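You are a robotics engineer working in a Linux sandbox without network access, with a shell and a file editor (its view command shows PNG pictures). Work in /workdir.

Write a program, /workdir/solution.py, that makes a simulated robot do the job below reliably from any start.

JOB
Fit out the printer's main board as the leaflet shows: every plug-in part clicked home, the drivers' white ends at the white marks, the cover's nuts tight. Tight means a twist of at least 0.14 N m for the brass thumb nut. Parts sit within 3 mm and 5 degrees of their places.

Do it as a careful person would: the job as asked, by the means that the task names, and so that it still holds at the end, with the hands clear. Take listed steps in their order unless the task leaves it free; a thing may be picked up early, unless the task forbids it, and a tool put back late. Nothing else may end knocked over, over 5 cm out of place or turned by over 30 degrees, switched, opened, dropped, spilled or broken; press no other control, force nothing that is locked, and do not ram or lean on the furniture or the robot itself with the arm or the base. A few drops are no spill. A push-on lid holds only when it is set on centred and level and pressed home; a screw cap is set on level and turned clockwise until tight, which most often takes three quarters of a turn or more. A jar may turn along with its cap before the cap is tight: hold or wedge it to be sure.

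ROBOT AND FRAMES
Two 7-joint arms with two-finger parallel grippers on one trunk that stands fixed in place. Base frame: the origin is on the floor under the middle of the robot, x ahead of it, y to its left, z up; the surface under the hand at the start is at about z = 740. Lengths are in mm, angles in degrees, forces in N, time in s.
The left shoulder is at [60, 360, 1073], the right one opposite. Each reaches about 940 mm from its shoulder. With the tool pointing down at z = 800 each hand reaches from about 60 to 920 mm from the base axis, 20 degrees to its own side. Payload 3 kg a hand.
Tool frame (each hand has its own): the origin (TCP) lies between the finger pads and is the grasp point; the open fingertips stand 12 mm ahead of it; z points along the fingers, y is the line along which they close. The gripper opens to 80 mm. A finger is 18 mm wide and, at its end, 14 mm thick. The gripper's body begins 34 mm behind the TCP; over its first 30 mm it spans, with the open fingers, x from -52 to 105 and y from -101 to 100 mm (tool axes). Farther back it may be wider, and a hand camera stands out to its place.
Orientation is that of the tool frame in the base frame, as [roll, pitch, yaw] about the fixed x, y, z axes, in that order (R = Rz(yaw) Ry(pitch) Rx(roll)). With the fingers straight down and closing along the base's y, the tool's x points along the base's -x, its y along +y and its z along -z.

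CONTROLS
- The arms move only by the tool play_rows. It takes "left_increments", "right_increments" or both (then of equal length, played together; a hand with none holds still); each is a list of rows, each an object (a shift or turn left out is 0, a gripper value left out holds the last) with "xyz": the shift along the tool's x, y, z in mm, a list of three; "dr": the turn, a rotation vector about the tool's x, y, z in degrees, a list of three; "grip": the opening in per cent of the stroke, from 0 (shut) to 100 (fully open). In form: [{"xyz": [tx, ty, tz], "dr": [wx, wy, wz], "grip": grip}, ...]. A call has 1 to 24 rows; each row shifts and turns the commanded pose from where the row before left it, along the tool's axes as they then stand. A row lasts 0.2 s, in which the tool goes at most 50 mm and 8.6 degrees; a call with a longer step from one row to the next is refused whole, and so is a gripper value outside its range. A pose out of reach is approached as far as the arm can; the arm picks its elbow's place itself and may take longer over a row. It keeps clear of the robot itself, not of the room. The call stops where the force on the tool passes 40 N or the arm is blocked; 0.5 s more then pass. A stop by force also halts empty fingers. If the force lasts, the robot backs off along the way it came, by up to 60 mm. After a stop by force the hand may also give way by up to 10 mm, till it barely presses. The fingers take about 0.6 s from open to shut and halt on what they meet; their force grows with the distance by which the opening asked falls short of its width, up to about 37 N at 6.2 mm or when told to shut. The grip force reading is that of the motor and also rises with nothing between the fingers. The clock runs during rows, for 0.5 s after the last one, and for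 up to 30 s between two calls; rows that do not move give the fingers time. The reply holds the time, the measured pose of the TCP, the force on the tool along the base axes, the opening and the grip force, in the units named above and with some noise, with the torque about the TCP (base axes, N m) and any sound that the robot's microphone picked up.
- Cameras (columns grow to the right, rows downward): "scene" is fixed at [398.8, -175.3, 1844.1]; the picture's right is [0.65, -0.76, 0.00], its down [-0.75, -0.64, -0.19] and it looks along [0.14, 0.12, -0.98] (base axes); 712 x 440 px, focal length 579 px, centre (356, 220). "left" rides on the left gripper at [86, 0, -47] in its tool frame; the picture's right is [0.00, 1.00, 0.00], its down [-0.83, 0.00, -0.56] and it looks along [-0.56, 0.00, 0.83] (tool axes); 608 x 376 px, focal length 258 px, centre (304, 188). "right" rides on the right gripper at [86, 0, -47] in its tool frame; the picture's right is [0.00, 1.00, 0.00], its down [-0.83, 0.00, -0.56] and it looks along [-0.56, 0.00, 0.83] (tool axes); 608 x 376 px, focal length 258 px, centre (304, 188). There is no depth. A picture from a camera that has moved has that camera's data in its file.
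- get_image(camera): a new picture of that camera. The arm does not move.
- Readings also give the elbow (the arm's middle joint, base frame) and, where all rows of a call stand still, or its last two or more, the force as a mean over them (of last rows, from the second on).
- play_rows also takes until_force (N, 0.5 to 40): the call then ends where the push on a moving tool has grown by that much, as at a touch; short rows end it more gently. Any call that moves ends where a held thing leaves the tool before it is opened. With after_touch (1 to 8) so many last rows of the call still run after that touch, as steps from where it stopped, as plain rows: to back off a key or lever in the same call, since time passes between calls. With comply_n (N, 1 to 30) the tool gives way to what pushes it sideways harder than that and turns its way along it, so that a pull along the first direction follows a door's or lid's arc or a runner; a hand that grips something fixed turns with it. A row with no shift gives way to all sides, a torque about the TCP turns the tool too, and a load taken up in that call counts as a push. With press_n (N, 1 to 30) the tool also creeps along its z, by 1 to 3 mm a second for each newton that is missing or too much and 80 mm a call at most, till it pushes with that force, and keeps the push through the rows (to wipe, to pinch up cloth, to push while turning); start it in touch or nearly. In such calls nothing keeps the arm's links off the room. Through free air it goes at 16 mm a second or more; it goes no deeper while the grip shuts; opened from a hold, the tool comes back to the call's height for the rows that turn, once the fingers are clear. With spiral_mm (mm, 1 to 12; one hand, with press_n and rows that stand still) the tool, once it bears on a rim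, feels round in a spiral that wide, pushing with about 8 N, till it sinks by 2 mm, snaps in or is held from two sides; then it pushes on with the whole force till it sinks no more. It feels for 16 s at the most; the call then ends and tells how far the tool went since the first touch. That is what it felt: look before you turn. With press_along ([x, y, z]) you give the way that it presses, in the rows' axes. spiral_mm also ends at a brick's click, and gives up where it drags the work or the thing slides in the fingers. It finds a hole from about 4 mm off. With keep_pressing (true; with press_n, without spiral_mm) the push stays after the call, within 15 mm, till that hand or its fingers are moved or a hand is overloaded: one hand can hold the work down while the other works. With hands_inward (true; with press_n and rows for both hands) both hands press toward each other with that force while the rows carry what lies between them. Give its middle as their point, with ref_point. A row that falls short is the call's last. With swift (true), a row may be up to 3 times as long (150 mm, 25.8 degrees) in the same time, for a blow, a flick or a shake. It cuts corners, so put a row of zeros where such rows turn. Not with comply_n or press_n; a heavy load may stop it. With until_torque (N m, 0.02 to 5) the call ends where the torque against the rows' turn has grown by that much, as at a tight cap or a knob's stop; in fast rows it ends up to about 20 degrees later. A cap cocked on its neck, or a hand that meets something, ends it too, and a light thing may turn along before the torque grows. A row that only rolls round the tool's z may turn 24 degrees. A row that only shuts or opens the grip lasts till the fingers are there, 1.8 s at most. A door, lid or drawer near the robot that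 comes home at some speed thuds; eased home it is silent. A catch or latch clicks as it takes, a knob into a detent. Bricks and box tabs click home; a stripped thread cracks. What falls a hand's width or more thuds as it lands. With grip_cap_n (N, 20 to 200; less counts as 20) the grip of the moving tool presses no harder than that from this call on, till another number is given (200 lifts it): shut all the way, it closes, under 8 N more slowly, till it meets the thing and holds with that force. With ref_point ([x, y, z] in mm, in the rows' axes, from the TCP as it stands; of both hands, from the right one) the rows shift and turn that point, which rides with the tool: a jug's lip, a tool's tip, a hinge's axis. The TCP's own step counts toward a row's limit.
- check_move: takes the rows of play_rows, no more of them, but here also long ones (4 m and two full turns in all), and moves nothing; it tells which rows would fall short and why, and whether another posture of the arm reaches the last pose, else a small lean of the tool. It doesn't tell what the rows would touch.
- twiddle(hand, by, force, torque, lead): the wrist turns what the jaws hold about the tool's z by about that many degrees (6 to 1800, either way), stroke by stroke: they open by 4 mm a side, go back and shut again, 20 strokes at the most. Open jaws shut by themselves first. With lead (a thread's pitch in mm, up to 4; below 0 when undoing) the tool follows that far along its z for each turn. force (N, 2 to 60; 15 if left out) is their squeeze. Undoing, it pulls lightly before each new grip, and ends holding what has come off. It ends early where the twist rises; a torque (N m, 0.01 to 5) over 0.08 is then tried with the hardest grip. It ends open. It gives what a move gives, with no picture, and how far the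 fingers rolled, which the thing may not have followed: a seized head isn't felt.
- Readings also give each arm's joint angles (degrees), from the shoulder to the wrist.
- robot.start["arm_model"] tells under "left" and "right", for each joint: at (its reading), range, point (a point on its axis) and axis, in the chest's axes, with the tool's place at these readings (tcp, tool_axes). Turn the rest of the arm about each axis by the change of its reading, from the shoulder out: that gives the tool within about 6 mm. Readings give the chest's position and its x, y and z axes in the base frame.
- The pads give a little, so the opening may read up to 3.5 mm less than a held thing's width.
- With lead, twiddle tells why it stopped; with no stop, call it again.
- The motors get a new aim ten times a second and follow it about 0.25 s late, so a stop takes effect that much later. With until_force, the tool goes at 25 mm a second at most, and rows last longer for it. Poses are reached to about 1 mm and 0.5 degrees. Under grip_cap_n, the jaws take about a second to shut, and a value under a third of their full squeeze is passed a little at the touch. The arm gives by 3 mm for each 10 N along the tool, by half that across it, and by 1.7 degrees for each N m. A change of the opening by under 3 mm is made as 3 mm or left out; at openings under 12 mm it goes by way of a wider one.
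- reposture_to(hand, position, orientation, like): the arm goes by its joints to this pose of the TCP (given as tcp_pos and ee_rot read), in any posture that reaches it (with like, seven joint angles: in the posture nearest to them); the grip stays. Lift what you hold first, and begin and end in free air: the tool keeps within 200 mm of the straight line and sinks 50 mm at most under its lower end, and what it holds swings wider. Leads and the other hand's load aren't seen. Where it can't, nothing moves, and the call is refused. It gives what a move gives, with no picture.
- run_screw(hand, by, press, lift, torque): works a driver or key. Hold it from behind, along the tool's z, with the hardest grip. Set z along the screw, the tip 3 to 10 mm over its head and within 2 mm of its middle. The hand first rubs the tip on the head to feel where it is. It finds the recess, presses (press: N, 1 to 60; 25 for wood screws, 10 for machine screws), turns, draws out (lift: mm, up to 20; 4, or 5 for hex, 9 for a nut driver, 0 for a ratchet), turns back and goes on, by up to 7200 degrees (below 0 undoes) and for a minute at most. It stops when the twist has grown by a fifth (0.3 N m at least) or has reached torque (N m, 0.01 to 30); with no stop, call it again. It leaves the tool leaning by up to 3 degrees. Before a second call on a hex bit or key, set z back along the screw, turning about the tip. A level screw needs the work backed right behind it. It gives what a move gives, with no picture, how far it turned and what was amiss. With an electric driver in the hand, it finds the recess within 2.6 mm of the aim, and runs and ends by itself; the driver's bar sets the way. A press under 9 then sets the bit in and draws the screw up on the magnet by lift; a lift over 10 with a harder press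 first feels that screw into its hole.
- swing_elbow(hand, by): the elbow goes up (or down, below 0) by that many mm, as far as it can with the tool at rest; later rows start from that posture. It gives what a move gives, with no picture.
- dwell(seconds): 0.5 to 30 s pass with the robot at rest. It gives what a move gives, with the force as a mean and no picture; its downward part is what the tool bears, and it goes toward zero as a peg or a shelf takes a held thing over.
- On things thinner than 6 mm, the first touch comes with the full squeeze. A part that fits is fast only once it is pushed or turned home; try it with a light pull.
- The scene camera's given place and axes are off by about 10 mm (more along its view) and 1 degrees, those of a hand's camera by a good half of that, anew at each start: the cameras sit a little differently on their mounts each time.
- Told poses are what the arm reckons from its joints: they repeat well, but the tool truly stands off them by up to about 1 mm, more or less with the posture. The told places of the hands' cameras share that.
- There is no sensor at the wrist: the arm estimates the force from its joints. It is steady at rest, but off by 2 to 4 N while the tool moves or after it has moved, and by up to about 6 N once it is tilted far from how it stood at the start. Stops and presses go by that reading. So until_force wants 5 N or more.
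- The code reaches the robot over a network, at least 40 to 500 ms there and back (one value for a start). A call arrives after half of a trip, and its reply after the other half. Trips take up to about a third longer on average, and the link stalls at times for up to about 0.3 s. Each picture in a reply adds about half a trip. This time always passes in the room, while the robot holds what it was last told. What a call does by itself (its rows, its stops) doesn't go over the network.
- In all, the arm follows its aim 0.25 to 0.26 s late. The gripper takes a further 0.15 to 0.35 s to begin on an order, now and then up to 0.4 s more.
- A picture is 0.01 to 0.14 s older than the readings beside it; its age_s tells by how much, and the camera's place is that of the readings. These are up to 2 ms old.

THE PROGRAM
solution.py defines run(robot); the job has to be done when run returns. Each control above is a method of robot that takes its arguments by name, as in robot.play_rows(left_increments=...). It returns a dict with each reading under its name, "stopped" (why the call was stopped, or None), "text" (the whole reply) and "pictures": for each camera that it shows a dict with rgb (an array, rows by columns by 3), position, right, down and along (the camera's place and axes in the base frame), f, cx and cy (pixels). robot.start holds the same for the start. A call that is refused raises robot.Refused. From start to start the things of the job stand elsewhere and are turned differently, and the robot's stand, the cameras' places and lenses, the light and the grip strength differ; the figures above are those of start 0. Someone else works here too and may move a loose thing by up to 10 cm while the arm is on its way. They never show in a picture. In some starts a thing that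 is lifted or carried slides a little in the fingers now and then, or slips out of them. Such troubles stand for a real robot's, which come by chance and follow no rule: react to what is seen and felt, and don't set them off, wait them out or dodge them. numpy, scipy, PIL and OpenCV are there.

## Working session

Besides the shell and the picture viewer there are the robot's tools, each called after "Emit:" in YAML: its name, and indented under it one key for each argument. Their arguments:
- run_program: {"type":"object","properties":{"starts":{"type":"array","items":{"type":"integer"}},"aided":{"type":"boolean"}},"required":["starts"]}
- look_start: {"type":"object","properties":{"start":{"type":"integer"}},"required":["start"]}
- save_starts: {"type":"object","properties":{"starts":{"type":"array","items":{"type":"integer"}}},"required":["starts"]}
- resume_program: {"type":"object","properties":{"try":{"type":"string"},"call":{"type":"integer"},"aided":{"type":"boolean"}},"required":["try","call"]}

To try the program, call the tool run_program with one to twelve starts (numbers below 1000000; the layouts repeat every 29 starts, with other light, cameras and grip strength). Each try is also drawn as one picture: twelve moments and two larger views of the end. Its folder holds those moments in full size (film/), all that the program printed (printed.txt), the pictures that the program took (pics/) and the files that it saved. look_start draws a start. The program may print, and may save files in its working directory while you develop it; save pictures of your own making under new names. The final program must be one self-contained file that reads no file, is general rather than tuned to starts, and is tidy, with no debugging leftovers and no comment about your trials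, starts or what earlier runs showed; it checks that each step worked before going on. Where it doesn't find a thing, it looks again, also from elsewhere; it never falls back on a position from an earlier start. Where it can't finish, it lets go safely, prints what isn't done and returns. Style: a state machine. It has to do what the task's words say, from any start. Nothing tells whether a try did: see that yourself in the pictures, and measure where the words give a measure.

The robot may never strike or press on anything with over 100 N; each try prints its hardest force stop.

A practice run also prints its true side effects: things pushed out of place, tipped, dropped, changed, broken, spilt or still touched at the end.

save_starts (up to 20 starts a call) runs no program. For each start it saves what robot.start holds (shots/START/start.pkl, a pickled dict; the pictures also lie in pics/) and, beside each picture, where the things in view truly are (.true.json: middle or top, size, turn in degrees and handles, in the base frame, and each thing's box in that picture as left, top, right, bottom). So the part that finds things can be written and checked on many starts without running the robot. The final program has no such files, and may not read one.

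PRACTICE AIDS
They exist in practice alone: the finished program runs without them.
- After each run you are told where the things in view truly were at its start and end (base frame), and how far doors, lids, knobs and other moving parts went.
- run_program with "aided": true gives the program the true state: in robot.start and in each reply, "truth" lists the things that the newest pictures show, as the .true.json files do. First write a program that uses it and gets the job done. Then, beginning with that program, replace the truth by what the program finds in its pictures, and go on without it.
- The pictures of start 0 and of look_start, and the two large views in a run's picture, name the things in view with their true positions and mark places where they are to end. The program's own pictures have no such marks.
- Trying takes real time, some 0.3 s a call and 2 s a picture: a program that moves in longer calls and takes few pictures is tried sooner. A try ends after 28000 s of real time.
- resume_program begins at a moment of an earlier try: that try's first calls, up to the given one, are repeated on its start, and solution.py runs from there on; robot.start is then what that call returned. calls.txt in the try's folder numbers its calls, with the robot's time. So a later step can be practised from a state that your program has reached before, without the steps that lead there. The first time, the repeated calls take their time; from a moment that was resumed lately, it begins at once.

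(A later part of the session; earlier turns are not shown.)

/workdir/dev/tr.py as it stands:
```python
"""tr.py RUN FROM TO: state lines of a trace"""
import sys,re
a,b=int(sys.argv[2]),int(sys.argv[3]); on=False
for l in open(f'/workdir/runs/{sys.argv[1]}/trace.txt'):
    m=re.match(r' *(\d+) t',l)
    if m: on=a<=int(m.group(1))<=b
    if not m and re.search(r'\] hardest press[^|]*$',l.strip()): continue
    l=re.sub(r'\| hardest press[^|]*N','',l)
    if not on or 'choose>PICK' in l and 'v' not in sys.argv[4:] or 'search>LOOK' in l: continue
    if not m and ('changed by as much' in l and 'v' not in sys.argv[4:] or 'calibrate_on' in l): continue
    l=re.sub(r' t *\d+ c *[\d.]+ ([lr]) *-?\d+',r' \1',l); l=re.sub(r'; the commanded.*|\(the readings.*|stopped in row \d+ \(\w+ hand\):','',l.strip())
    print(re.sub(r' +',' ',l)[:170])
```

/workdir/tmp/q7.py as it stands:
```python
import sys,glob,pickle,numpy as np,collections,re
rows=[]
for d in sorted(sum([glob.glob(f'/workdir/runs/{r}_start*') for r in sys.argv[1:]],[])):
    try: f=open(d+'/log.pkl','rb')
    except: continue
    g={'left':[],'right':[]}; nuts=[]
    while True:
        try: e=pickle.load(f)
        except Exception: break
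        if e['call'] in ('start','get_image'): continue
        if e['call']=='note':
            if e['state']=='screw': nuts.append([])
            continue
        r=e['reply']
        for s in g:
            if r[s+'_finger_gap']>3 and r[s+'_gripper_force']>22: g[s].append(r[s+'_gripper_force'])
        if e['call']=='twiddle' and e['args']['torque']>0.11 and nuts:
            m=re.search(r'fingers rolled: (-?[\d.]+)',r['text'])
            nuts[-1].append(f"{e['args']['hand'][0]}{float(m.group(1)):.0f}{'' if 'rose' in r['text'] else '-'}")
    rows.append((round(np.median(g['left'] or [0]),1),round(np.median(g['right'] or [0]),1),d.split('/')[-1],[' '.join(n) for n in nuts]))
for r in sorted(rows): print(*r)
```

Emit:
run_program:
  starts: [32,43,44,45,46,47,48,52,33,35,38,40]
  aided: true

```text
start 32: the program ran to its end; ended at 2304 s after 643 calls; force stops 1, the hardest at 40 N; side effects: none; picture: runs/038_start32/film.png
truly, at the start (base frame, mm): spacer sleeve middle [509.0, -74.0, 760.0], turned -64.0 degrees; spacer sleeve middle [517.0, -124.0, 760.0], turned 35.0 degrees; spacer sleeve middle [798.0, -203.0, 760.0], turned 97.0 degrees; spacer sleeve middle [549.0, 71.0, 760.0], turned -177.0 degrees; fan cover middle [674.0, -376.0, 752.0], turned -123.0 degrees; motor driver middle [636.0, 182.0, 751.0], turned 93.0 degrees; motor driver middle [584.0, 59.0, 751.0], turned -1.0 degrees; motor driver middle [401.0, 43.0, 751.0], turned -66.0 degrees; motor driver middle [553.0, 172.0, 751.0], turned 77.0 degrees; motor driver middle [543.0, 20.0, 751.0], turned -69.0 degrees; terminal block middle [328.0, -197.0, 751.0], turned -168.0 degrees; terminal block middle [546.0, -230.0, 751.0], turned 142.0 degrees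; red fuse middle [823.0, 217.0, 743.0], turned -24.0 degrees; blue fuse middle [724.0, -109.0, 743.0], turned 177.0 degrees; yellow relay middle [446.0, -206.0, 753.0], turned -179.0 degrees; brass thumb nut middle [694.0, 303.0, 748.0], turned -125.0 degrees
truly, at the end (base frame, mm): spacer sleeve middle [580.0, -195.0, 776.0], turned 111.0 degrees; spacer sleeve middle [680.0, -195.0, 776.0], turned -11.0 degrees; spacer sleeve middle [680.0, -45.0, 776.0], turned 148.0 degrees; spacer sleeve middle [581.0, -45.0, 776.0], turned -14.0 degrees; fan cover middle [629.0, -120.0, 808.0], turned -90.0 degrees; motor driver middle [650.0, -176.0, 767.0], turned -90.0 degrees; motor driver middle [650.0, -148.0, 767.0], turned -90.0 degrees; motor driver middle [650.0, -64.0, 767.0], turned -90.0 degrees; motor driver middle [650.0, -120.0, 767.0], turned -90.0 degrees; motor driver middle [650.0, -92.0, 767.0], turned -90.0 degrees; terminal block middle [602.0, -68.0, 768.0], turned 90.0 degrees; terminal block middle [602.0, -96.0, 768.0], turned 90.0 degrees; red fuse middle [602.0, -123.0, 765.0], turned -90.0 degrees; blue fuse middle [602.0, -142.0, 765.0], turned 90.0 degrees; yellow relay middle [602.0, -170.0, 769.0], turned 89.0 degrees; brass thumb nut middle [580.0, -195.0, 808.0], turned 83.0 degrees
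real 2799 cpu 164 calls 643

start 43: the program ran to its end; ended at 1802 s after 576 calls; force stops 1, the hardest at 40 N; side effects: none; picture: runs/038_start43/film.png
truly, at the start (base frame, mm): spacer sleeve middle [850.0, 266.0, 760.0], turned -170.0 degrees; spacer sleeve middle [494.0, 175.0, 760.0], turned 58.0 degrees; spacer sleeve middle [500.0, -39.0, 760.0], turned 109.0 degrees; spacer sleeve middle [710.0, 114.0, 760.0], turned 52.0 degrees; fan cover middle [719.0, -216.0, 752.0], turned 98.0 degrees; motor driver middle [453.0, 160.0, 751.0], turned -119.0 degrees; motor driver middle [497.0, 263.0, 751.0], turned 54.0 degrees; motor driver middle [415.0, 76.0, 751.0], turned -175.0 degrees; motor driver middle [510.0, 87.0, 751.0], turned -24.0 degrees; motor driver middle [504.0, 23.0, 751.0], turned 49.0 degrees; terminal block middle [442.0, -32.0, 751.0], turned 166.0 degrees; terminal block middle [580.0, -182.0, 751.0], turned 93.0 degrees; red fuse middle [438.0, 12.0, 743.0], turned -79.0 degrees; blue fuse middle [784.0, 300.0, 749.0], turned 169.0 degrees; yellow relay middle [597.0, -302.0, 753.0], turned -155.0 degrees; brass thumb nut middle [578.0, 258.0, 748.0], turned 121.0 degrees
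truly, at the end (base frame, mm): spacer sleeve middle [580.0, -94.0, 776.0], turned 19.0 degrees; spacer sleeve middle [680.0, 55.0, 776.0], turned -114.0 degrees; spacer sleeve middle [680.0, -94.0, 776.0], turned 49.0 degrees; spacer sleeve middle [580.0, 55.0, 776.0], turned -153.0 degrees; fan cover middle [631.0, -19.0, 808.0], turned 90.0 degrees; motor driver middle [650.0, 36.0, 767.0], turned -90.0 degrees; motor driver middle [650.0, 8.0, 767.0], turned -90.0 degrees; motor driver middle [650.0, -20.0, 767.0], turned -90.0 degrees; motor driver middle [650.0, -48.0, 767.0], turned -90.0 degrees; motor driver middle [650.0, -76.0, 767.0], turned -90.0 degrees; terminal block middle [602.0, 4.0, 768.0], turned 90.0 degrees; terminal block middle [602.0, 32.0, 768.0], turned 90.0 degrees; red fuse middle [602.0, -23.0, 766.0], turned -90.0 degrees; blue fuse middle [602.0, -42.0, 765.0], turned -89.0 degrees; yellow relay middle [602.0, -70.0, 769.0], turned -89.0 degrees; brass thumb nut middle [680.0, 55.0, 808.0], turned 126.0 degrees
real 2083 cpu 132 calls 576

start 44: the program ran to its end; ended at 1901 s after 622 calls; force stops 0; side effects: none; picture: runs/038_start44/film.png
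truly, at the start (base frame, mm): spacer sleeve middle [653.0, 235.0, 760.0], turned 145.0 degrees; spacer sleeve middle [632.0, 67.0, 746.0], turned -40.0 degrees; spacer sleeve middle [780.0, -2.0, 760.0], turned -161.0 degrees; spacer sleeve middle [511.0, -71.0, 760.0], turned 79.0 degrees; fan cover middle [640.0, -311.0, 752.0], turned -22.0 degrees; motor driver middle [425.0, 250.0, 751.0], turned -9.0 degrees; motor driver middle [653.0, 155.0, 751.0], turned 39.0 degrees; motor driver middle [549.0, 193.0, 751.0], turned -169.0 degrees; motor driver middle [435.0, 10.0, 751.0], turned -46.0 degrees; motor driver middle [597.0, 93.0, 751.0], turned -91.0 degrees; terminal block middle [848.0, -170.0, 751.0], turned 131.0 degrees; terminal block middle [602.0, -190.0, 751.0], turned 110.0 degrees; red fuse middle [778.0, 42.0, 743.0], turned 15.0 degrees; blue fuse middle [788.0, -44.0, 743.0], turned 49.0 degrees; yellow relay middle [776.0, -213.0, 753.0], turned -72.0 degrees; brass thumb nut middle [598.0, 232.0, 748.0], turned 164.0 degrees
truly, at the end (base frame, mm): spacer sleeve middle [630.0, 5.0, 776.0], turned -46.0 degrees; spacer sleeve middle [730.0, 5.0, 776.0], turned 29.0 degrees; spacer sleeve middle [630.0, -145.0, 776.0], turned 21.0 degrees; spacer sleeve middle [730.0, -145.0, 776.0], turned 37.0 degrees; fan cover middle [680.0, -69.0, 808.0], turned -90.0 degrees; motor driver middle [700.0, -14.0, 767.0], turned -90.0 degrees; motor driver middle [700.0, -126.0, 767.0], turned -90.0 degrees; motor driver middle [700.0, -70.0, 767.0], turned -90.0 degrees; motor driver middle [700.0, -98.0, 767.0], turned -90.0 degrees; terminal block middle [652.0, -18.0, 768.0], turned 90.0 degrees; terminal block middle [652.0, -46.0, 768.0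], turned 90.0 degrees; red fuse middle [652.0, -73.0, 765.0], turned -90.0 degrees; blue fuse middle [652.0, -92.0, 765.0], turned -90.0 degrees; yellow relay middle [652.0, -120.0, 769.0], turned -91.0 degrees; brass thumb nut middle [630.0, 5.0, 808.0], turned -63.0 degrees; brass thumb nut middle [730.0, 5.0, 808.0], turned 147.0 degrees
real 2226 cpu 152 calls 622

start 45: the program ran to its end; ended at 2742 s after 819 calls; force stops 0; side effects: none; picture: runs/038_start45/film.png
truly, at the start (base frame, mm): spacer sleeve middle [537.0, 0.0, 760.0], turned -37.0 degrees; spacer sleeve middle [695.0, -21.0, 760.0], turned 31.0 degrees; spacer sleeve middle [612.0, -27.0, 760.0], turned 146.0 degrees; spacer sleeve middle [807.0, -105.0, 760.0], turned 49.0 degrees; fan cover middle [706.0, -547.0, 752.0], turned -108.0 degrees; motor driver middle [482.0, 108.0, 751.0], turned 69.0 degrees; motor driver middle [505.0, 54.0, 751.0], turned -145.0 degrees; motor driver middle [612.0, 32.0, 751.0], turned -82.0 degrees; motor driver middle [501.0, -34.0, 751.0], turned 170.0 degrees; motor driver middle [548.0, -101.0, 751.0], turned -45.0 degrees; terminal block middle [511.0, -252.0, 751.0], turned -3.0 degrees; terminal block middle [445.0, -455.0, 751.0], turned -138.0 degrees; red fuse middle [580.0, 160.0, 743.0], turned 42.0 degrees; blue fuse middle [855.0, -277.0, 743.0], turned 48.0 degrees; yellow relay middle [692.0, -399.0, 753.0], turned -83.0 degrees; brass thumb nut middle [610.0, 108.0, 748.0], turned -83.0 degrees
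truly, at the end (base frame, mm): spacer sleeve middle [730.0, -245.0, 776.0], turned -92.0 degrees; spacer sleeve middle [630.0, -95.0, 776.0], turned 63.0 degrees; spacer sleeve middle [630.0, -245.0, 776.0], turned -73.0 degrees; spacer sleeve middle [731.0, -95.0, 776.0], turned 79.0 degrees; fan cover middle [681.0, -170.0, 808.0], turned -90.0 degrees; motor driver middle [700.0, -114.0, 767.0], turned -90.0 degrees; motor driver middle [700.0, -170.0, 767.0], turned -91.0 degrees; motor driver middle [700.0, -142.0, 767.0], turned -90.0 degrees; motor driver middle [700.0, -226.0, 767.0], turned -89.0 degrees; motor driver middle [700.0, -198.0, 767.0], turned -90.0 degrees; terminal block middle [652.0, -118.0, 768.0], turned 90.0 degrees; terminal block middle [652.0, -146.0, 768.0], turned -90.0 degrees; red fuse middle [652.0, -173.0, 766.0], turned -90.0 degrees; blue fuse middle [652.0, -192.0, 765.0], turned 89.0 degrees; yellow relay middle [652.0, -220.0, 769.0], turned -90.0 degrees; brass thumb nut middle [630.0, -95.0, 808.0], turned 38.0 degrees
real 3015 cpu 165 calls 819

start 46: the program ran to its end; ended at 1908 s after 580 calls; force stops 0; side effects: none; picture: runs/038_start46/film.png
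truly, at the start (base frame, mm): spacer sleeve middle [771.0, -22.0, 746.0], turned -90.0 degrees; spacer sleeve middle [806.0, 168.0, 766.0], turned 172.0 degrees; spacer sleeve middle [511.0, -8.0, 760.0], turned -149.0 degrees; spacer sleeve middle [554.0, -4.0, 760.0], turned -47.0 degrees; fan cover middle [763.0, -325.0, 752.0], turned -167.0 degrees; motor driver middle [688.0, 173.0, 751.0], turned -132.0 degrees; motor driver middle [555.0, 212.0, 751.0], turned 30.0 degrees; motor driver middle [606.0, 73.0, 751.0], turned -58.0 degrees; motor driver middle [574.0, 130.0, 751.0], turned -112.0 degrees; motor driver middle [478.0, -96.0, 751.0], turned -50.0 degrees; terminal block middle [473.0, -19.0, 751.0], turned -42.0 degrees; terminal block middle [536.0, -100.0, 751.0], turned 118.0 degrees; red fuse middle [728.0, 315.0, 743.0], turned -54.0 degrees; blue fuse middle [503.0, 252.0, 743.0], turned -143.0 degrees; yellow relay middle [520.0, -386.0, 753.0], turned 31.0 degrees; brass thumb nut middle [730.0, 270.0, 748.0], turned -52.0 degrees
truly, at the end (base frame, mm): spacer sleeve middle [630.0, 5.0, 776.0], turned 46.0 degrees; spacer sleeve middle [730.0, -145.0, 776.0], turned 141.0 degrees; spacer sleeve middle [630.0, -145.0, 776.0], turned 132.0 degrees; fan cover middle [680.0, -69.0, 808.0], turned -90.0 degrees; motor driver middle [700.0, -14.0, 767.0], turned -90.0 degrees; motor driver middle [700.0, -70.0, 767.0], turned -90.0 degrees; terminal block middle [652.0, -46.0, 768.0], turned -90.0 degrees; terminal block middle [652.0, -18.0, 768.0], turned 90.0 degrees; yellow relay middle [652.0, -120.0, 769.0], turned 90.0 degrees; brass thumb nut middle [730.0, 5.0, 808.0], turned -16.0 degrees; brass thumb nut middle [730.0,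 -145.0, 808.0], turned -95.0 degrees; brass thumb nut middle [630.0, -145.0, 808.0], turned 164.0 degrees; clamp knob middle [655.0, -684.0, 843.0], turned -90.0 degrees; new pinion middle [640.0, -590.0, 753.0], turned -78.0 degrees; stripped pinion middle [655.0, -720.0, 811.0], turned -90.0 degrees; gear bridge middle [655.0, -750.0, 836.0], turned -90.0 degrees
real 2052 cpu 125 calls 580

start 47: the program ran to its end; ended at 1781 s after 589 calls; force stops 0; side effects: none; picture: runs/038_start47/film.png
truly, at the start (base frame, mm): spacer sleeve middle [573.0, 262.0, 760.0], turned 51.0 degrees; spacer sleeve middle [621.0, 169.0, 760.0], turned 33.0 degrees; spacer sleeve middle [510.0, 87.0, 760.0], turned 33.0 degrees; spacer sleeve middle [790.0, -32.0, 760.0], turned 164.0 degrees; fan cover middle [645.0, -453.0, 752.0], turned 14.0 degrees; motor driver middle [344.0, 155.0, 751.0], turned 21.0 degrees; motor driver middle [459.0, 99.0, 751.0], turned 152.0 degrees; motor driver middle [533.0, 9.0, 751.0], turned -87.0 degrees; motor driver middle [450.0, -38.0, 751.0], turned -111.0 degrees; motor driver middle [455.0, -126.0, 751.0], turned 132.0 degrees; terminal block middle [744.0, -44.0, 751.0], turned -23.0 degrees; terminal block middle [740.0, -340.0, 751.0], turned -33.0 degrees; red fuse middle [705.0, -252.0, 743.0], turned -83.0 degrees; blue fuse middle [524.0, 215.0, 743.0], turned -176.0 degrees; yellow relay middle [483.0, -257.0, 753.0], turned 91.0 degrees; brass thumb nut middle [618.0, 104.0, 748.0], turned 57.0 degrees
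truly, at the end (base frame, mm): spacer sleeve middle [580.0, -44.0, 776.0], turned -164.0 degrees; spacer sleeve middle [580.0, -195.0, 776.0], turned -88.0 degrees; spacer sleeve middle [680.0, -45.0, 776.0], turned 80.0 degrees; spacer sleeve middle [680.0, -195.0, 776.0], turned 96.0 degrees; fan cover middle [630.0, -119.0, 808.0], turned 90.0 degrees; motor driver middle [650.0, -64.0, 767.0], turned -90.0 degrees; motor driver middle [650.0, -92.0, 767.0], turned -90.0 degrees; motor driver middle [650.0, -120.0, 767.0], turned -89.0 degrees; motor driver middle [650.0, -148.0, 767.0], turned -90.0 degrees; motor driver middle [650.0, -176.0, 767.0], turned -89.0 degrees; terminal block middle [602.0, -68.0, 768.0], turned 90.0 degrees; terminal block middle [602.0, -96.0, 768.0], turned -90.0 degrees; red fuse middle [602.0, -123.0, 766.0], turned -90.0 degrees; blue fuse middle [602.0, -142.0, 765.0], turned -90.0 degrees; yellow relay middle [602.0, -170.0, 769.0], turned 89.0 degrees; brass thumb nut middle [680.0, -45.0, 808.0], turned 72.0 degrees
real 1992 cpu 127 calls 589

start 48: the program ran to its end; ended at 2165 s after 639 calls; force stops 1, the hardest at 40 N; side effects: none; picture: runs/038_start48/film.png
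truly, at the start (base frame, mm): spacer sleeve middle [770.0, -122.0, 760.0], turned 63.0 degrees; spacer sleeve middle [586.0, 197.0, 760.0], turned 69.0 degrees; spacer sleeve middle [805.0, -17.0, 760.0], turned -85.0 degrees; spacer sleeve middle [449.0, -116.0, 760.0], turned 91.0 degrees; fan cover middle [758.0, -358.0, 752.0], turned -89.0 degrees; motor driver middle [634.0, 284.0, 751.0], turned 82.0 degrees; motor driver middle [492.0, 157.0, 751.0], turned 23.0 degrees; motor driver middle [518.0, 14.0, 751.0], turned 62.0 degrees; motor driver middle [600.0, 104.0, 751.0], turned -106.0 degrees; motor driver middle [391.0, -112.0, 751.0], turned -72.0 degrees; terminal block middle [790.0, -88.0, 751.0], turned 111.0 degrees; terminal block middle [533.0, -290.0, 751.0], turned -31.0 degrees; red fuse middle [460.0, 212.0, 743.0], turned -142.0 degrees; blue fuse middle [514.0, -165.0, 743.0], turned 134.0 degrees; yellow relay middle [643.0, -401.0, 753.0], turned -137.0 degrees; brass thumb nut middle [616.0, 161.0, 748.0], turned -177.0 degrees
truly, at the end (base frame, mm): spacer sleeve middle [581.0, -195.0, 776.0], turned 113.0 degrees; spacer sleeve middle [580.0, -44.0, 776.0], turned -130.0 degrees; spacer sleeve middle [680.0, -45.0, 776.0], turned -60.0 degrees; spacer sleeve middle [680.0, -195.0, 776.0], turned -49.0 degrees; fan cover middle [631.0, -120.0, 808.0], turned -90.0 degrees; motor driver middle [650.0, -92.0, 767.0], turned -90.0 degrees; motor driver middle [650.0, -64.0, 767.0], turned -89.0 degrees; motor driver middle [650.0, -148.0, 767.0], turned -90.0 degrees; motor driver middle [650.0, -120.0, 767.0], turned -89.0 degrees; motor driver middle [650.0, -176.0, 767.0], turned -90.0 degrees; terminal block middle [602.0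, -96.0, 768.0], turned 90.0 degrees; terminal block middle [602.0, -68.0, 768.0], turned -90.0 degrees; red fuse middle [602.0, -123.0, 765.0], turned -90.0 degrees; blue fuse middle [602.0, -142.0, 766.0], turned 90.0 degrees; yellow relay middle [602.0, -170.0, 769.0], turned -90.0 degrees; brass thumb nut middle [680.0, -45.0, 808.0], turned -168.0 degrees
real 2581 cpu 141 calls 639

start 52: the program ran to its end; ended at 2698 s after 884 calls; force stops 1, the hardest at 40 N; side effects: none; picture: runs/038_start52/film.png
truly, at the start (base frame, mm): spacer sleeve middle [780.0, 46.0, 760.0], turned 136.0 degrees; spacer sleeve middle [598.0, 267.0, 760.0], turned 168.0 degrees; spacer sleeve middle [744.0, -32.0, 760.0], turned -8.0 degrees; spacer sleeve middle [742.0, 71.0, 760.0], turned 70.0 degrees; fan cover middle [656.0, -283.0, 752.0], turned -96.0 degrees; motor driver middle [518.0, 360.0, 751.0], turned -137.0 degrees; motor driver middle [573.0, 315.0, 751.0], turned -49.0 degrees; motor driver middle [440.0, 210.0, 751.0], turned 94.0 degrees; motor driver middle [488.0, 112.0, 751.0], turned 51.0 degrees; motor driver middle [467.0, 72.0, 751.0], turned 30.0 degrees; terminal block middle [467.0, -338.0, 751.0], turned 7.0 degrees; terminal block middle [784.0, -164.0, 751.0], turned -121.0 degrees; red fuse middle [611.0, 95.0, 745.0], turned -6.0 degrees; blue fuse middle [634.0, 221.0, 743.0], turned -149.0 degrees; yellow relay middle [461.0, -151.0, 753.0], turned -47.0 degrees; brass thumb nut middle [627.0, 318.0, 748.0], turned 0.0 degrees
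truly, at the end (base frame, mm): spacer sleeve middle [680.0, -94.0, 776.0], turned -75.0 degrees; spacer sleeve middle [580.0, -94.0, 776.0], turned 87.0 degrees; fan cover middle [630.0, -19.0, 808.0], turned -90.0 degrees; motor driver middle [650.0, 36.0, 767.0], turned -90.0 degrees; motor driver middle [650.0, -20.0, 767.0], turned -90.0 degrees; motor driver middle [650.0, -48.0, 767.0], turned -91.0 degrees; motor driver middle [650.0, -76.0, 767.0], turned -90.0 degrees; motor driver middle [650.0, 8.0, 767.0], turned -90.0 degrees; terminal block middle [602.0, 4.0, 768.0], turned 90.0 degrees; terminal block middle [602.0, 32.0, 768.0], turned 90.0 degrees; yellow relay middle [602.0, -70.0, 769.0], turned -90.0 degrees; brass thumb nut middle [580.0, -95.0, 808.0], turned -156.0 degrees; brass thumb nut middle [680.0, -95.0, 808.0], turned -82.0 degrees; clamp knob middle [605.0, -634.0, 843.0], turned -90.0 degrees; new pinion middle [590.0, -540.0, 753.0], turned -78.0 degrees; stripped pinion middle [605.0, -670.0, 811.0], turned -90.0 degrees
real 3009 cpu 206 calls 884

start 33: the program ran to its end; ended at 1911 s after 642 calls; force stops 0; side effects: none; picture: runs/038_start33/film.png
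truly, at the start (base frame, mm): spacer sleeve middle [539.0, 184.0, 760.0], turned 14.0 degrees; spacer sleeve middle [469.0, 363.0, 760.0], turned -173.0 degrees; spacer sleeve middle [604.0, 358.0, 760.0], turned 26.0 degrees; spacer sleeve middle [783.0, 409.0, 760.0], turned 5.0 degrees; fan cover middle [700.0, -298.0, 752.0], turned -102.0 degrees; motor driver middle [616.0, 259.0, 751.0], turned -118.0 degrees; motor driver middle [523.0, 321.0, 751.0], turned -84.0 degrees; motor driver middle [510.0, 266.0, 751.0], turned 110.0 degrees; motor driver middle [537.0, 119.0, 751.0], turned 117.0 degrees; motor driver middle [570.0, 233.0, 751.0], turned -95.0 degrees; terminal block middle [581.0, 14.0, 751.0], turned 155.0 degrees; terminal block middle [428.0, -266.0, 751.0], turned 32.0 degrees; red fuse middle [786.0, -2.0, 743.0], turned -13.0 degrees; blue fuse middle [886.0, 341.0, 743.0], turned -128.0 degrees; yellow relay middle [772.0, -110.0, 753.0], turned -34.0 degrees; brass thumb nut middle [689.0, 353.0, 748.0], turned 172.0 degrees
truly, at the end (base frame, mm): spacer sleeve middle [631.0, -45.0, 776.0], turned -82.0 degrees; spacer sleeve middle [730.0, -45.0, 776.0], turned 34.0 degrees; fan cover middle [681.0, 31.0, 808.0], turned -90.0 degrees; motor driver middle [700.0, 30.0, 767.0], turned -90.0 degrees; motor driver middle [700.0, -26.0, 767.0], turned -90.0 degrees; motor driver middle [700.0, 2.0, 767.0], turned -90.0 degrees; motor driver middle [700.0, 58.0, 767.0], turned -90.0 degrees; red fuse middle [652.0, 27.0, 765.0], turned 90.0 degrees; blue fuse middle [652.0, 8.0, 765.0], turned -90.0 degrees; yellow relay middle [652.0, -20.0, 769.0], turned 90.0 degrees; brass thumb nut middle [630.0, -45.0, 808.0], turned 20.0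 degrees; brass thumb nut middle [730.0, -45.0, 808.0], turned 25.0 degrees; clamp knob middle [655.0, -584.0, 843.0], turned -90.0 degrees; stripped pinion middle [655.0, -620.0, 811.0], turned -90.0 degrees; gear bridge middle [655.0, -650.0, 836.0], turned -90.0 degrees; new pinion middle [640.0, -490.0, 753.0], turned -78.0 degrees
real 2227 cpu 149 calls 642

start 35: the program ran to its end; ended at 2461 s after 741 calls; force stops 0; side effects: none; picture: runs/038_start35/film.png
truly, at the start (base frame, mm): spacer sleeve middle [732.0, 224.0, 760.0], turned -92.0 degrees; spacer sleeve middle [547.0, 2.0, 760.0], turned -41.0 degrees; spacer sleeve middle [769.0, 85.0, 766.0], turned -132.0 degrees; spacer sleeve middle [905.0, 98.0, 760.0], turned 176.0 degrees; fan cover middle [690.0, -520.0, 752.0], turned 53.0 degrees; motor driver middle [444.0, 49.0, 751.0], turned 126.0 degrees; motor driver middle [619.0, 149.0, 751.0], turned -56.0 degrees; motor driver middle [516.0, 73.0, 751.0], turned -112.0 degrees; motor driver middle [565.0, 51.0, 751.0], turned -49.0 degrees; motor driver middle [508.0, -223.0, 751.0], turned -121.0 degrees; terminal block middle [522.0, -170.0, 751.0], turned 76.0 degrees; terminal block middle [549.0, -258.0, 751.0], turned -25.0 degrees; red fuse middle [480.0, 127.0, 743.0], turned 173.0 degrees; blue fuse middle [468.0, -162.0, 743.0], turned 60.0 degrees; yellow relay middle [446.0, -337.0, 753.0], turned -85.0 degrees; brass thumb nut middle [624.0, 190.0, 748.0], turned -90.0 degrees
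truly, at the end (base frame, mm): spacer sleeve middle [680.0, -95.0, 776.0], turned -27.0 degrees; spacer sleeve middle [580.0, -95.0, 776.0], turned 125.0 degrees; spacer sleeve middle [681.0, -245.0, 776.0], turned -170.0 degrees; spacer sleeve middle [580.0, -245.0, 776.0], turned 42.0 degrees; fan cover middle [630.0, -169.0, 808.0], turned 90.0 degrees; motor driver middle [650.0, -226.0, 767.0], turned -90.0 degrees; motor driver middle [650.0, -198.0, 767.0], turned -90.0 degrees; motor driver middle [650.0, -170.0, 767.0], turned -90.0 degrees; terminal block middle [602.0, -146.0, 768.0], turned 90.0 degrees; terminal block middle [602.0, -118.0, 768.0], turned -90.0 degrees; red fuse middle [602.0, -173.0, 765.0], turned -90.0 degrees; blue fuse middle [602.0, -192.0, 765.0], turned 90.0 degrees; yellow relay middle [602.0, -220.0, 769.0], turned -89.0 degrees; brass thumb nut middle [580.0, -95.0, 808.0], turned 56.0 degrees; brass thumb nut middle [680.0, -95.0, 808.0], turned -112.0 degrees; brass thumb nut middle [580.0, -245.0, 808.0], turned -153.0 degrees
real 2851 cpu 286 calls 741

start 38: the program ran to its end; ended at 2248 s after 738 calls; force stops 1, the hardest at 40 N; side effects: none; picture: runs/038_start38/film.png
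truly, at the start (base frame, mm): spacer sleeve middle [821.0, 228.0, 760.0], turned -58.0 degrees; spacer sleeve middle [838.0, 263.0, 760.0], turned 176.0 degrees; spacer sleeve middle [744.0, 359.0, 760.0], turned -155.0 degrees; spacer sleeve middle [485.0, 26.0, 760.0], turned 5.0 degrees; fan cover middle [650.0, -316.0, 752.0], turned -38.0 degrees; motor driver middle [422.0, 276.0, 751.0], turned -29.0 degrees; motor driver middle [614.0, 249.0, 751.0], turned -110.0 degrees; motor driver middle [502.0, 257.0, 751.0], turned -98.0 degrees; motor driver middle [510.0, 177.0, 751.0], turned 88.0 degrees; motor driver middle [526.0, 16.0, 751.0], turned 84.0 degrees; terminal block middle [677.0, -175.0, 751.0], turned -57.0 degrees; terminal block middle [749.0, -112.0, 751.0], turned -114.0 degrees; red fuse middle [750.0, 50.0, 743.0], turned -39.0 degrees; blue fuse middle [536.0, 212.0, 743.0], turned 22.0 degrees; yellow relay middle [559.0, -144.0, 753.0], turned -96.0 degrees; brass thumb nut middle [592.0, 318.0, 748.0], turned -56.0 degrees
truly, at the end (base frame, mm): spacer sleeve middle [680.0, -95.0, 776.0], turned -120.0 degrees; spacer sleeve middle [580.0, -95.0, 776.0], turned 137.0 degrees; spacer sleeve middle [580.0, 55.0, 776.0], turned 13.0 degrees; spacer sleeve middle [680.0, 55.0, 776.0], turned 48.0 degrees; fan cover middle [630.0, -20.0, 808.0], turned -90.0 degrees; motor driver middle [650.0, 36.0, 767.0], turned -90.0 degrees; motor driver middle [650.0, -20.0, 767.0], turned -89.0 degrees; motor driver middle [650.0, 8.0, 767.0], turned -90.0 degrees; motor driver middle [650.0, -76.0, 767.0], turned -90.0 degrees; motor driver middle [650.0, -48.0, 767.0], turned -89.0 degrees; terminal block middle [602.0, 4.0, 768.0],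 turned -91.0 degrees; terminal block middle [602.0, 32.0, 768.0], turned -90.0 degrees; red fuse middle [602.0, -23.0, 765.0], turned -90.0 degrees; blue fuse middle [602.0, -42.0, 765.0], turned -90.0 degrees; yellow relay middle [602.0, -70.0, 769.0], turned -90.0 degrees; brass thumb nut middle [680.0, -95.0, 808.0], turned -106.0 degrees
real 2527 cpu 186 calls 738

start 40: the program ran to its end; ended at 1917 s after 637 calls; force stops 0; side effects: none; picture: runs/038_start40/film.png
truly, at the start (base frame, mm): spacer sleeve middle [863.0, 153.0, 760.0], turned 33.0 degrees; spacer sleeve middle [550.0, -169.0, 760.0], turned -71.0 degrees; spacer sleeve middle [476.0, -180.0, 760.0], turned 117.0 degrees; spacer sleeve middle [780.0, -51.0, 760.0], turned 167.0 degrees; fan cover middle [788.0, -442.0, 752.0], turned -177.0 degrees; motor driver middle [714.0, 248.0, 751.0], turned -113.0 degrees; motor driver middle [621.0, 196.0, 751.0], turned -19.0 degrees; motor driver middle [628.0, 147.0, 751.0], turned -177.0 degrees; motor driver middle [445.0, 43.0, 751.0], turned 16.0 degrees; motor driver middle [480.0, -134.0, 751.0], turned 46.0 degrees; terminal block middle [555.0, -399.0, 751.0], turned -163.0 degrees; terminal block middle [572.0, -355.0, 751.0], turned -109.0 degrees; red fuse middle [774.0, -98.0, 743.0], turned -37.0 degrees; blue fuse middle [526.0, -82.0, 743.0], turned 129.0 degrees; yellow relay middle [661.0, -467.0, 753.0], turned 116.0 degrees; brass thumb nut middle [592.0, 143.0, 748.0], turned -179.0 degrees
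truly, at the end (base frame, mm): spacer sleeve middle [630.0, -245.0, 776.0], turned 95.0 degrees; spacer sleeve middle [730.0, -245.0, 776.0], turned -112.0 degrees; spacer sleeve middle [630.0, -95.0, 776.0], turned -96.0 degrees; fan cover middle [680.0, -169.0, 808.0], turned 90.0 degrees; motor driver middle [700.0, -114.0, 767.0], turned -89.0 degrees; motor driver middle [700.0, -142.0, 767.0], turned -90.0 degrees; motor driver middle [700.0, -170.0, 767.0], turned -90.0 degrees; motor driver middle [700.0, -198.0, 767.0], turned -90.0 degrees; motor driver middle [700.0, -226.0, 767.0], turned -90.0 degrees; terminal block middle [652.0, -146.0, 768.0], turned -90.0 degrees; terminal block middle [652.0, -118.0, 768.0], turned -89.0 degrees; red fuse middle [652.0, -173.0, 765.0], turned -90.0 degrees; blue fuse middle [652.0, -192.0, 766.0], turned -90.0 degrees; yellow relay middle [652.0, -220.0, 769.0], turned 89.0 degrees; brass thumb nut middle [630.0, -95.0, 808.0], turned -53.0 degrees; brass thumb nut middle [630.0, -245.0, 808.0], turned -28.0 degrees
real 2137 cpu 127 calls 637
```

```bash
cd /workdir && export OMP_NUM_THREADS=1 OPENBLAS_NUM_THREADS=1; python dev/odd.py 038 2>&1 | cut -c1-170 | head -120; python tmp/q7.py 038
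```

```text
== 038_start32 picks 23 aside 4 hand 2 spirals 5 finals 13
 296 play_rows {'press_n': 25.0} [602.4, -122.6, 778.2] heard: snap | stopped in row 6 (right hand): the force on the tool passed its limit at 40 N (the readings are from
 494 twiddle {'by': 300, 'torque': 0.25} [580.0, -44.8, 817.4] fingers rolled: 300.0 | strokes: 5
 496 twiddle {'by': 300, 'torque': 0.25} [580.0, -44.4, 817.2] fingers rolled: 300.0 | strokes: 4
 500 twiddle {'by': 300, 'torque': 0.2} [579.9, -44.8, 817.3] fingers rolled: 300.0 | strokes: 6
 536 twiddle {'by': 300, 'torque': 0.25} [679.9, -44.8, 817.3] fingers rolled: 300.0 | strokes: 3
 538 twiddle {'by': 300, 'torque': 0.25} [679.5, -45.7, 817.5] fingers rolled: 300.0 | strokes: 3
 575 twiddle {'by': 300, 'torque': 0.25} [580.7, -195.2, 817.2] fingers rolled: 300.0 | strokes: 3
 577 twiddle {'by': 300, 'torque': 0.25} [580.8, -194.5, 817.0] fingers rolled: 300.0 | strokes: 3
 632 twiddle {'by': 300, 'torque': 0.25} [680.5, -195.2, 816.3] fingers rolled: 300.0 | strokes: 3
 634 twiddle {'by': 300, 'torque': 0.25} [680.6, -195.3, 816.4] fingers rolled: 300.0 | strokes: 6
== 038_start33 picks 25 aside 5 hand 2 spirals 6 finals 4
 105 t 223 c 0.1 l 25 pick>LOOK 
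 107 t 229 c 5.3 l 21 look>CHOOSE 
 594 play_rows {'press_n': 10.0, 'spiral_mm': 4} [630.2, -44.6, 818.9] the left tool went since the first touch: [0.0, -0.1, -0.5]
== 038_start35 picks 25 aside 4 hand 3 spirals 5 finals 13
 341 t 687 c 0.0 r -9 choose>SURVEY terminal block [467. -16. 756.] TO_SEAT o12 p0 c2
 542 twiddle {'by': 300, 'torque': 0.25} [579.7, -93.4, 817.8] fingers rolled: 300.0 | strokes: 4
 546 twiddle {'by': 300, 'torque': 0.25} [580.4, -95.2, 816.7] fingers rolled: 300.0 | strokes: 3
 577 twiddle {'by': 300, 'torque': 0.25} [679.7, -94.9, 817.2] fingers rolled: 300.0 | strokes: 3
 580 twiddle {'by': 300, 'torque': 0.25} [680.2, -94.7, 817.3] fingers rolled: 300.0 | strokes: 3
 582 twiddle {'by': 300, 'torque': 0.2} [679.9, -94.4, 817.2] fingers rolled: 300.0 | strokes: 5
 617 twiddle {'by': 300, 'torque': 0.25} [679.0, -245.4, 817.0] fingers rolled: 300.0 | strokes: 4
 620 twiddle {'by': 300, 'torque': 0.25} [679.2, -241.2, 817.3] fingers rolled: 300.0 | strokes: 3
 636 play_rows {} [644.9, 57.4, 800.9] stopped in row 4 (right hand): the held thing left the tool; the commanded pose is now the measured one
 629 t2024 c 0.2 r 11 pick>SEARCH gap 0.0 held [-0. -0. 16.5] p-0.0 s1.00 f0.00
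 636 t2031 c 0.5 r -0 look>CHOOSE 
 640 t2068 c101.8 l -1 choose>LOOK 
 643 t2073 c 0.2 r -2 look>SURVEY 
 697 t2167 c 0.0 r 14 aim>SET_DOWN gap 17.4 held [-0.2 0. 23.5] p0.1 s1.00 f0.00 seat [ 50. -75.] board [0. 0. 0.]
   ... 2 more
== 038_start38 picks 29 aside 5 hand 3 spirals 6 finals 4
 73 t 186 c 0.4 l 30 aim>INSERT gap 17.8 held [ 0.5 0.1 25.4] p-0.1 s0.89 f0.60 seat [20. 56.] board [-0.1 -0. 0. ] WAS [ 0.5 0.4 23.3]
 139 play_rows {} [459.2, 50.5, 856.5] heard: thud | stopped in row 7 (left hand): the held thing left the tool; the commanded pose is now the measured one
 138 t 315 c 0.3 l 53 set_down>SEARCH 
 139 t 325 c 5.3 l 22 look>CHOOSE 
 157 play_rows {} [429.7, -20.2, 857.2] heard: thud | stopped in row 9 (left hand): the held thing left the tool; the commanded pose is now the measured one
 156 t 361 c 0.3 l 56 set_down>SEARCH 
 289 play_rows {} [745.3, 52.5, 753.0] stopped in row 1 (left hand): the force on the tool passed its limit at 40 N (the readings are from after the stop); the commanded 
 341 t 762 c 0.4 r 4 pick>LOOK 
 344 t 774 c 1.1 r -22 look>CHOOSE 
 508 t1112 c 0.6 l -1 aim>SET_DOWN gap 17.8 held [-0.2 0.1 19.5] p0.1 s0.97 f0.59 seat [50. 75.] board [ 0.3 -0.1 0. ]
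 529 play_rows {} [536.2, -44.2, 848.9] heard: thud | stopped in row 6 (right hand): the held thing left the tool; the commanded pose is now the measured one
 528 t1156 c 0.2 r 7 aim>SEARCH gap 0.0 held [ 0.2 -0. 14.9] p0.1 s1.00 f0.00 seat [ 50. -75.] board [0. 0. 0.]
 529 t1163 c 0.6 r 15 look>CHOOSE 
 552 t1208 c 0.7 l -1 aim>SET_DOWN gap 18.1 held [ 0.3 0.1 22. ] p-0.1 s0.99 f0.66 seat [50. 75.] board [-0.2 -0.6 0. ]
   ... 1 more
== 038_start40 picks 23 aside 4 hand 2 spirals 6 finals 4
 359 t 736 c 0.0 r -9 choose>SURVEY terminal block [ 572. -354. 755.] TO_SEAT o12 p-0 c2
== 038_start43 picks 20 aside 1 hand 2 spirals 7 finals 4
 217 play_rows {} [468.3, 83.4, 981.8] left hand out of reach, approached as far as the arm can: row 6 (row 6: joint 5, 6 at its end (1 is at the shoulder); short by 21.0
 218 play_rows {} [494.5, 289.9, 964.8] left hand out of reach, approached as far as the arm can: row 11 (row 11: joint 6, 7 at its end (1 is at the shoulder); short by 2
 228 play_rows {'press_n': 25.0, 'spiral_mm': 4} [602.0, -41.5, 787.6] the right tool went since the first touch: [-1.6, -1.3, -0.3] | stopped in row 4 (right hand): the 
 226 t 472 c 0.0 r -9 insert>AIM off [ 0.8 1.4 36. ]
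== 038_start44 picks 23 aside 3 hand 3 spirals 5 finals 5
 248 play_rows {} [470.1, 79.2, 977.5] left hand out of reach, approached as far as the arm can: row 6 (row 6: joint 5, 6 at its end (1 is at the shoulder); short by 27.0
 249 play_rows {} [495.9, 290.1, 963.5] left hand out of reach, approached as far as the arm can: row 11 (row 11: joint 6, 7 at its end (1 is at the shoulder); short by 2
 274 play_rows {} [776.1, 49.9, 797.1] stopped in row 4 (left hand): the held thing left the tool; the commanded pose is now the measured one
 267 t 533 c 0.2 l 15 pick>SEARCH gap 9.2 held [ -7.5 -10. 10.6] p-89.9 s1.00 f0.00
 582 twiddle {'by': 300, 'torque': 0.25} [630.0, -144.9, 817.4] fingers rolled: 300.0 | strokes: 3
== 038_start45 picks 28 aside 2 hand 7 spirals 5 finals 14
 205 t 462 c 0.0 r 19 choose>SURVEY relay [ 692. -399. 756.] TO_SEAT o12 p-0 c2
 227 t 524 c 0.6 r 6 look>CHOOSE 
 273 t 612 c 0.0 l 13 aim>SET_DOWN gap 18.4 held [ 0.8 -0. 26.2] p-0.3 s1.00 f0.00 seat [-28. -50.] board [0. 0. 0.]
 306 t 686 c 0.0 l 12 aim>SET_DOWN gap 18.4 held [ 0.7 -0. 26.5] p-0.1 s1.00 f0.00 seat [-28. -50.] board [0. 0. 0.]
 339 t 756 c 0.0 l 13 aim>SET_DOWN gap 18.4 held [-0.1 0. 26.6] p-0.3 s1.00 f0.00 seat [-28. -50.] board [0. 0. 0.]
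 372 t 828 c 0.0 l 12 aim>SET_DOWN gap 18.4 held [ 0.5 -0. 26.1] p0.2 s1.00 f0.00 seat [-28. -50.] board [0. 0. 0.]
 406 t 901 c 0.0 l 12 aim>SET_DOWN gap 18.4 held [-0.6 -0. 26.4] p0.1 s1.00 f0.00 seat [-28. -50.] board [0. 0. 0.]
 441 t 977 c 0.0 l 13 aim>SET_DOWN gap 18.4 held [-0.4 -0. 26.5] p0.0 s1.00 f0.00 seat [-28. -50.] board [0. 0. 0.]
 509 t1122 c 0.1 r -31 pick>LOOK 
 511 t1131 c 0.6 r -39 look>CHOOSE 
 683 twiddle {'by': 300, 'torque': 0.25} [730.0, -245.0, 816.1] fingers rolled: 300.0 | strokes: 4
 687 twiddle {'by': 300, 'torque': 0.25} [729.7, -244.6, 815.9] fingers rolled: 300.0 | strokes: 3
 691 twiddle {'by': 300, 'torque': 0.2} [728.7, -245.8, 817.1] fingers rolled: 223.0 | strokes: 8
 730 twiddle {'by': 300, 'torque': 0.25} [629.7, -94.3, 816.7] fingers rolled: 300.0 | strokes: 4
   ... 6 more
== 038_start46 picks 20 aside 1 hand 3 spirals 5 finals 4
== 038_start47 picks 21 aside 2 hand 2 spirals 4 finals 5
 518 twiddle {'by': 300, 'torque': 0.25} [680.0, -44.9, 817.0] fingers rolled: 300.0 | strokes: 5
== 038_start48 picks 23 aside 4 hand 2 spirals 5 finals 12
 511 twiddle {'by': 300, 'torque': 0.25} [680.4, -195.1, 817.2] fingers rolled: 300.0 | strokes: 4
 513 twiddle {'by': 300, 'torque': 0.25} [680.8, -195.5, 817.7] fingers rolled: 300.0 | strokes: 4
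 547 twiddle {'by': 300, 'torque': 0.25} [579.8, -45.4, 817.0] fingers rolled: 300.0 | strokes: 4
 551 twiddle {'by': 300, 'torque': 0.25} [580.2, -44.3, 817.2] fingers rolled: 300.0 | strokes: 5
 577 play_rows {} [680.5, -44.3, 820.5] stopped in row 4 (left hand): the force on the tool passed its limit at 40 N (the readings are from after the stop); the commanded
 588 twiddle {'by': 300, 'torque': 0.25} [679.7, -44.7, 817.1] fingers rolled: 300.0 | strokes: 5
 592 twiddle {'by': 300, 'torque': 0.25} [680.0, -44.5, 816.0] fingers rolled: 300.0 | strokes: 4
 625 twiddle {'by': 300, 'torque': 0.25} [579.5, -194.8, 816.1] fingers rolled: 300.0 | strokes: 3
 629 twiddle {'by': 300, 'torque': 0.25} [580.4, -195.1, 817.2] fingers rolled: 300.0 | strokes: 7
== 038_start52 picks 31 aside 6 hand 7 spirals 5 finals 11
 270 t 550 c 0.0 r -8 choose>SURVEY blue fuse [630. 218. 741.] TO_OTHER_HAND o12 p-0 c3
 296 t 616 c 0.2 r 19 pick>LOOK 
 346 play_rows {} [563.1, 107.8, 851.3] stopped in row 4 (left hand): the held thing left the tool; the commanded pose is now the measured one
 345 t 719 c 0.0 l 26 hand_over>SEARCH gap 0.0 held [ 3.3 -0. 10.8] p-90.0 s1.00 f0.00
 346 t 727 c 2.4 l 0 look>CHOOSE 
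 443 play_rows {} [749.1, -147.5, 863.0] stopped in row 4 (right hand): the held thing left the tool; the commanded pose is now the measured one
 442 t 916 c 0.2 r 12 set_down>SEARCH 
 443 t 925 c 0.7 r 5 look>CHOOSE 
 489 t1016 c 0.0 l 12 aim>SET_DOWN gap 14.6 held [ 0.1 -0. 29.1] p0.2 s1.00 f0.00 seat [-28. 24.] board [0. 0. 0.]
 513 play_rows {'press_n': 25.0} [601.4, 32.4, 778.7] heard: snap | stopped in row 6 (right hand): the force on the tool passed its limit at 40 N (the readings are from a
 533 play_rows {} [646.3, 141.9, 871.7] heard: thud | stopped in row 8 (left hand): the held thing left the tool; the commanded pose is now the measured one
 532 t1098 c 0.2 l 2 aim>SEARCH gap 0.0 held [ 0.2 -0. 37.8] p-0.2 s1.00 f0.00 seat [50. 75.] board [0. 0. 0.]
 533 t1104 c 2.2 l 11 look>CHOOSE 
 585 play_rows {} [735.1, 68.5, 872.8] stopped in row 7 (left hand): the held thing left the tool; the commanded pose is now the measured one
   ... 12 more
23.0 23.0 038_start35 ['l300- l300- l234', 'l300- l300- l300- l256', 'r300- r300- r62', 'r300- r300- r41']
25.0 24.9 038_start52 ['l300- l300- l175', 'l300- l300- l161', 'l300- l300- l196', 'l300- l175']
28.0 28.0 038_start45 ['r300- r300- r223- r78', 'l300- l300- l17', 'r300- r300- r95', 'r300- r300- r300- r45']
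29.0 29.0 038_start32 ['l300- l300- l300- l138', 'l300- l300- l22', 'l300- l300- l140', 'r300- r300- r109']
31.0 31.0 038_start47 ['l2', 'l300- l49', 'l249', 'r2']
33.0 33.0 038_start48 ['r300- r300- r17', 'l300- l300- l189', 'l300- l300- l127', 'l300- l300- l28']
39.9 40.0 038_start44 ['l181', 'l260', 'l300- l2', 'r131']
40.0 40.0 038_start43 ['l204', 'l115', 'l17', 'l2']
40.1 40.0 038_start40 ['l2', 'r17', 'r1', 'r11']
41.1 41.0 038_start38 ['r114', 'l35', 'l25', 'r11']
41.1 41.0 038_start46 ['l2', 'l155', 'l29', 'r2']
45.0 45.0 038_start33 ['l2', 'l49', 'l104', 'l11']
```

```bash
cd /workdir && export OMP_NUM_THREADS=1 OPENBLAS_NUM_THREADS=1; python dev/tr.py 038_start45 200 310 | cut -c1-190; echo ...; python dev/tr.py 038_start45 440 480 | cut -c1-190
```

```text
201 r insert>CHECK off [ 0.8 0.7 -0.5]
find_fitted d [ 0.2 -0.2 0.2] s0.91 f0.56
202 r check>CHOOSE
205 r choose>SURVEY relay [ 692. -399. 756.] TO_SEAT o12 p-0 c2
205 r survey>CHOOSE 14 parts ['[ 679.7 -169.4 755. ] y0 t0', '[ 679.9 -169.9 755.7] y0 t0']
227 r choose>LOOK blue fuse [ 842. -245. 792.] ASIDE o12 p-0 c5
227 r look>CHOOSE
231 r choose>LOOK blue fuse [ 858. -274. 742.] ASIDE o8 p-14 c19
231 r look>CHOOSE blue fuse [ 849.3 -284.7 741.8] y48 t90 s0.92 f0.76
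235 r pick>SET_DOWN gap 18.4 held [ 4.6 -13.3 12.7] p83.1 s1.00 f0.00
243 r set_down>CHOOSE
247 r choose>LOOK blue fuse [479. -19. 742.] TO_OTHER_HAND o12 p-0 c5
247 r look>CHOOSE blue fuse [476. -30.1 741.8] y70 t90 s0.92 f0.77
251 r pick>HAND_OVER gap 18.0 held [ 2.6 0. 10.7] p-90.1 s1.00 f0.00
find_offered d [-0.2 -0.2 1.1] rot [ 0.2 0. -0. ] s0.80 f0.79
find_offered d [ 0.2 -1.3 -0.4] rot [ 1. 0.2 -0. ] s0.78 f0.89
259 l hand_over>AIM gap 18.4 held [ 0.8 -0. 26.2] p-0.3 s1.00 f0.00
273 l aim>SET_DOWN gap 18.4 held [ 0.8 -0. 26.2] p-0.3 s1.00 f0.00 seat [-28. -50.] board [0. 0. 0.]
273 l set_down>CHOOSE
277 r choose>LOOK blue fuse [480. -19. 752.] TO_SEAT o12 p-0 c2
280 r look>CHOOSE blue fuse [478.6 -36. 741.8] y81 t90 s0.92 f0.87
284 r pick>HAND_OVER gap 18.0 held [ 3.5 0. 10.8] p-90.0 s1.00 f0.00
find_offered d [-0.6 -0.1 1.1] rot [0.9 0.2 0. ] s0.79 f0.96
find_offered d [ 0.3 -2. -0.5] rot [ 0.4 0.3 -0. ] s0.77 f0.86
292 l hand_over>AIM gap 18.4 held [ 0.7 -0. 26.5] p-0.1 s1.00 f0.00
306 l aim>SET_DOWN gap 18.4 held [ 0.7 -0. 26.5] p-0.1 s1.00 f0.00 seat [-28. -50.] board [0. 0. 0.]
306 l set_down>CHOOSE
310 r choose>LOOK blue fuse [480. -19. 752.] TO_SEAT o12 p-0 c2
...
441 l aim>SET_DOWN gap 18.4 held [-0.4 -0. 26.5] p0.0 s1.00 f0.00 seat [-28. -50.] board [0. 0. 0.]
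441 l set_down>CHOOSE
445 r choose>LOOK blue fuse [480. -20. 752.] TO_SEAT o12 p0 c2
448 r look>CHOOSE blue fuse [480.9 -20.7 739.3] y100 t0 s0.83 f0.59
452 r pick>AIM gap 18.4 held [-0. -0. 25.7] p-0.3 s1.00 f0.00
460 r aim>INSERT gap 18.4 held [-0. 0. 26.] p-0.3 s0.74 f0.54 seat [-28. -22.] board [ 0. -0. -0.]
466 play_rows {'press_n': 25.0} [652.1, -191.4, 777.7] heard: snap
465 r insert>CHECK off [ 0.1 0.7 -3.5]
find_fitted d [-0.1 0.1 0.6] s0.77 f0.35
466 r check>CHOOSE
469 l choose>LOOK red fuse [582. 163. 742.] TO_OTHER_HAND o12 p-0 c2
472 l look>CHOOSE red fuse [572.1 154. 741.1] y42 t90 s0.96 f0.90
476 l pick>HAND_OVER gap 18.0 held [ 2.8 0. 10.8] p-90.0 s1.00 f0.00
find_offered d [-0.2 0.1 0.3] rot [-0.4 -0.1 0. ] s0.84 f0.68
find_offered d [-0. 1.7 -0.6] rot [-1.2 -0.2 0. ] s0.81 f0.75
```

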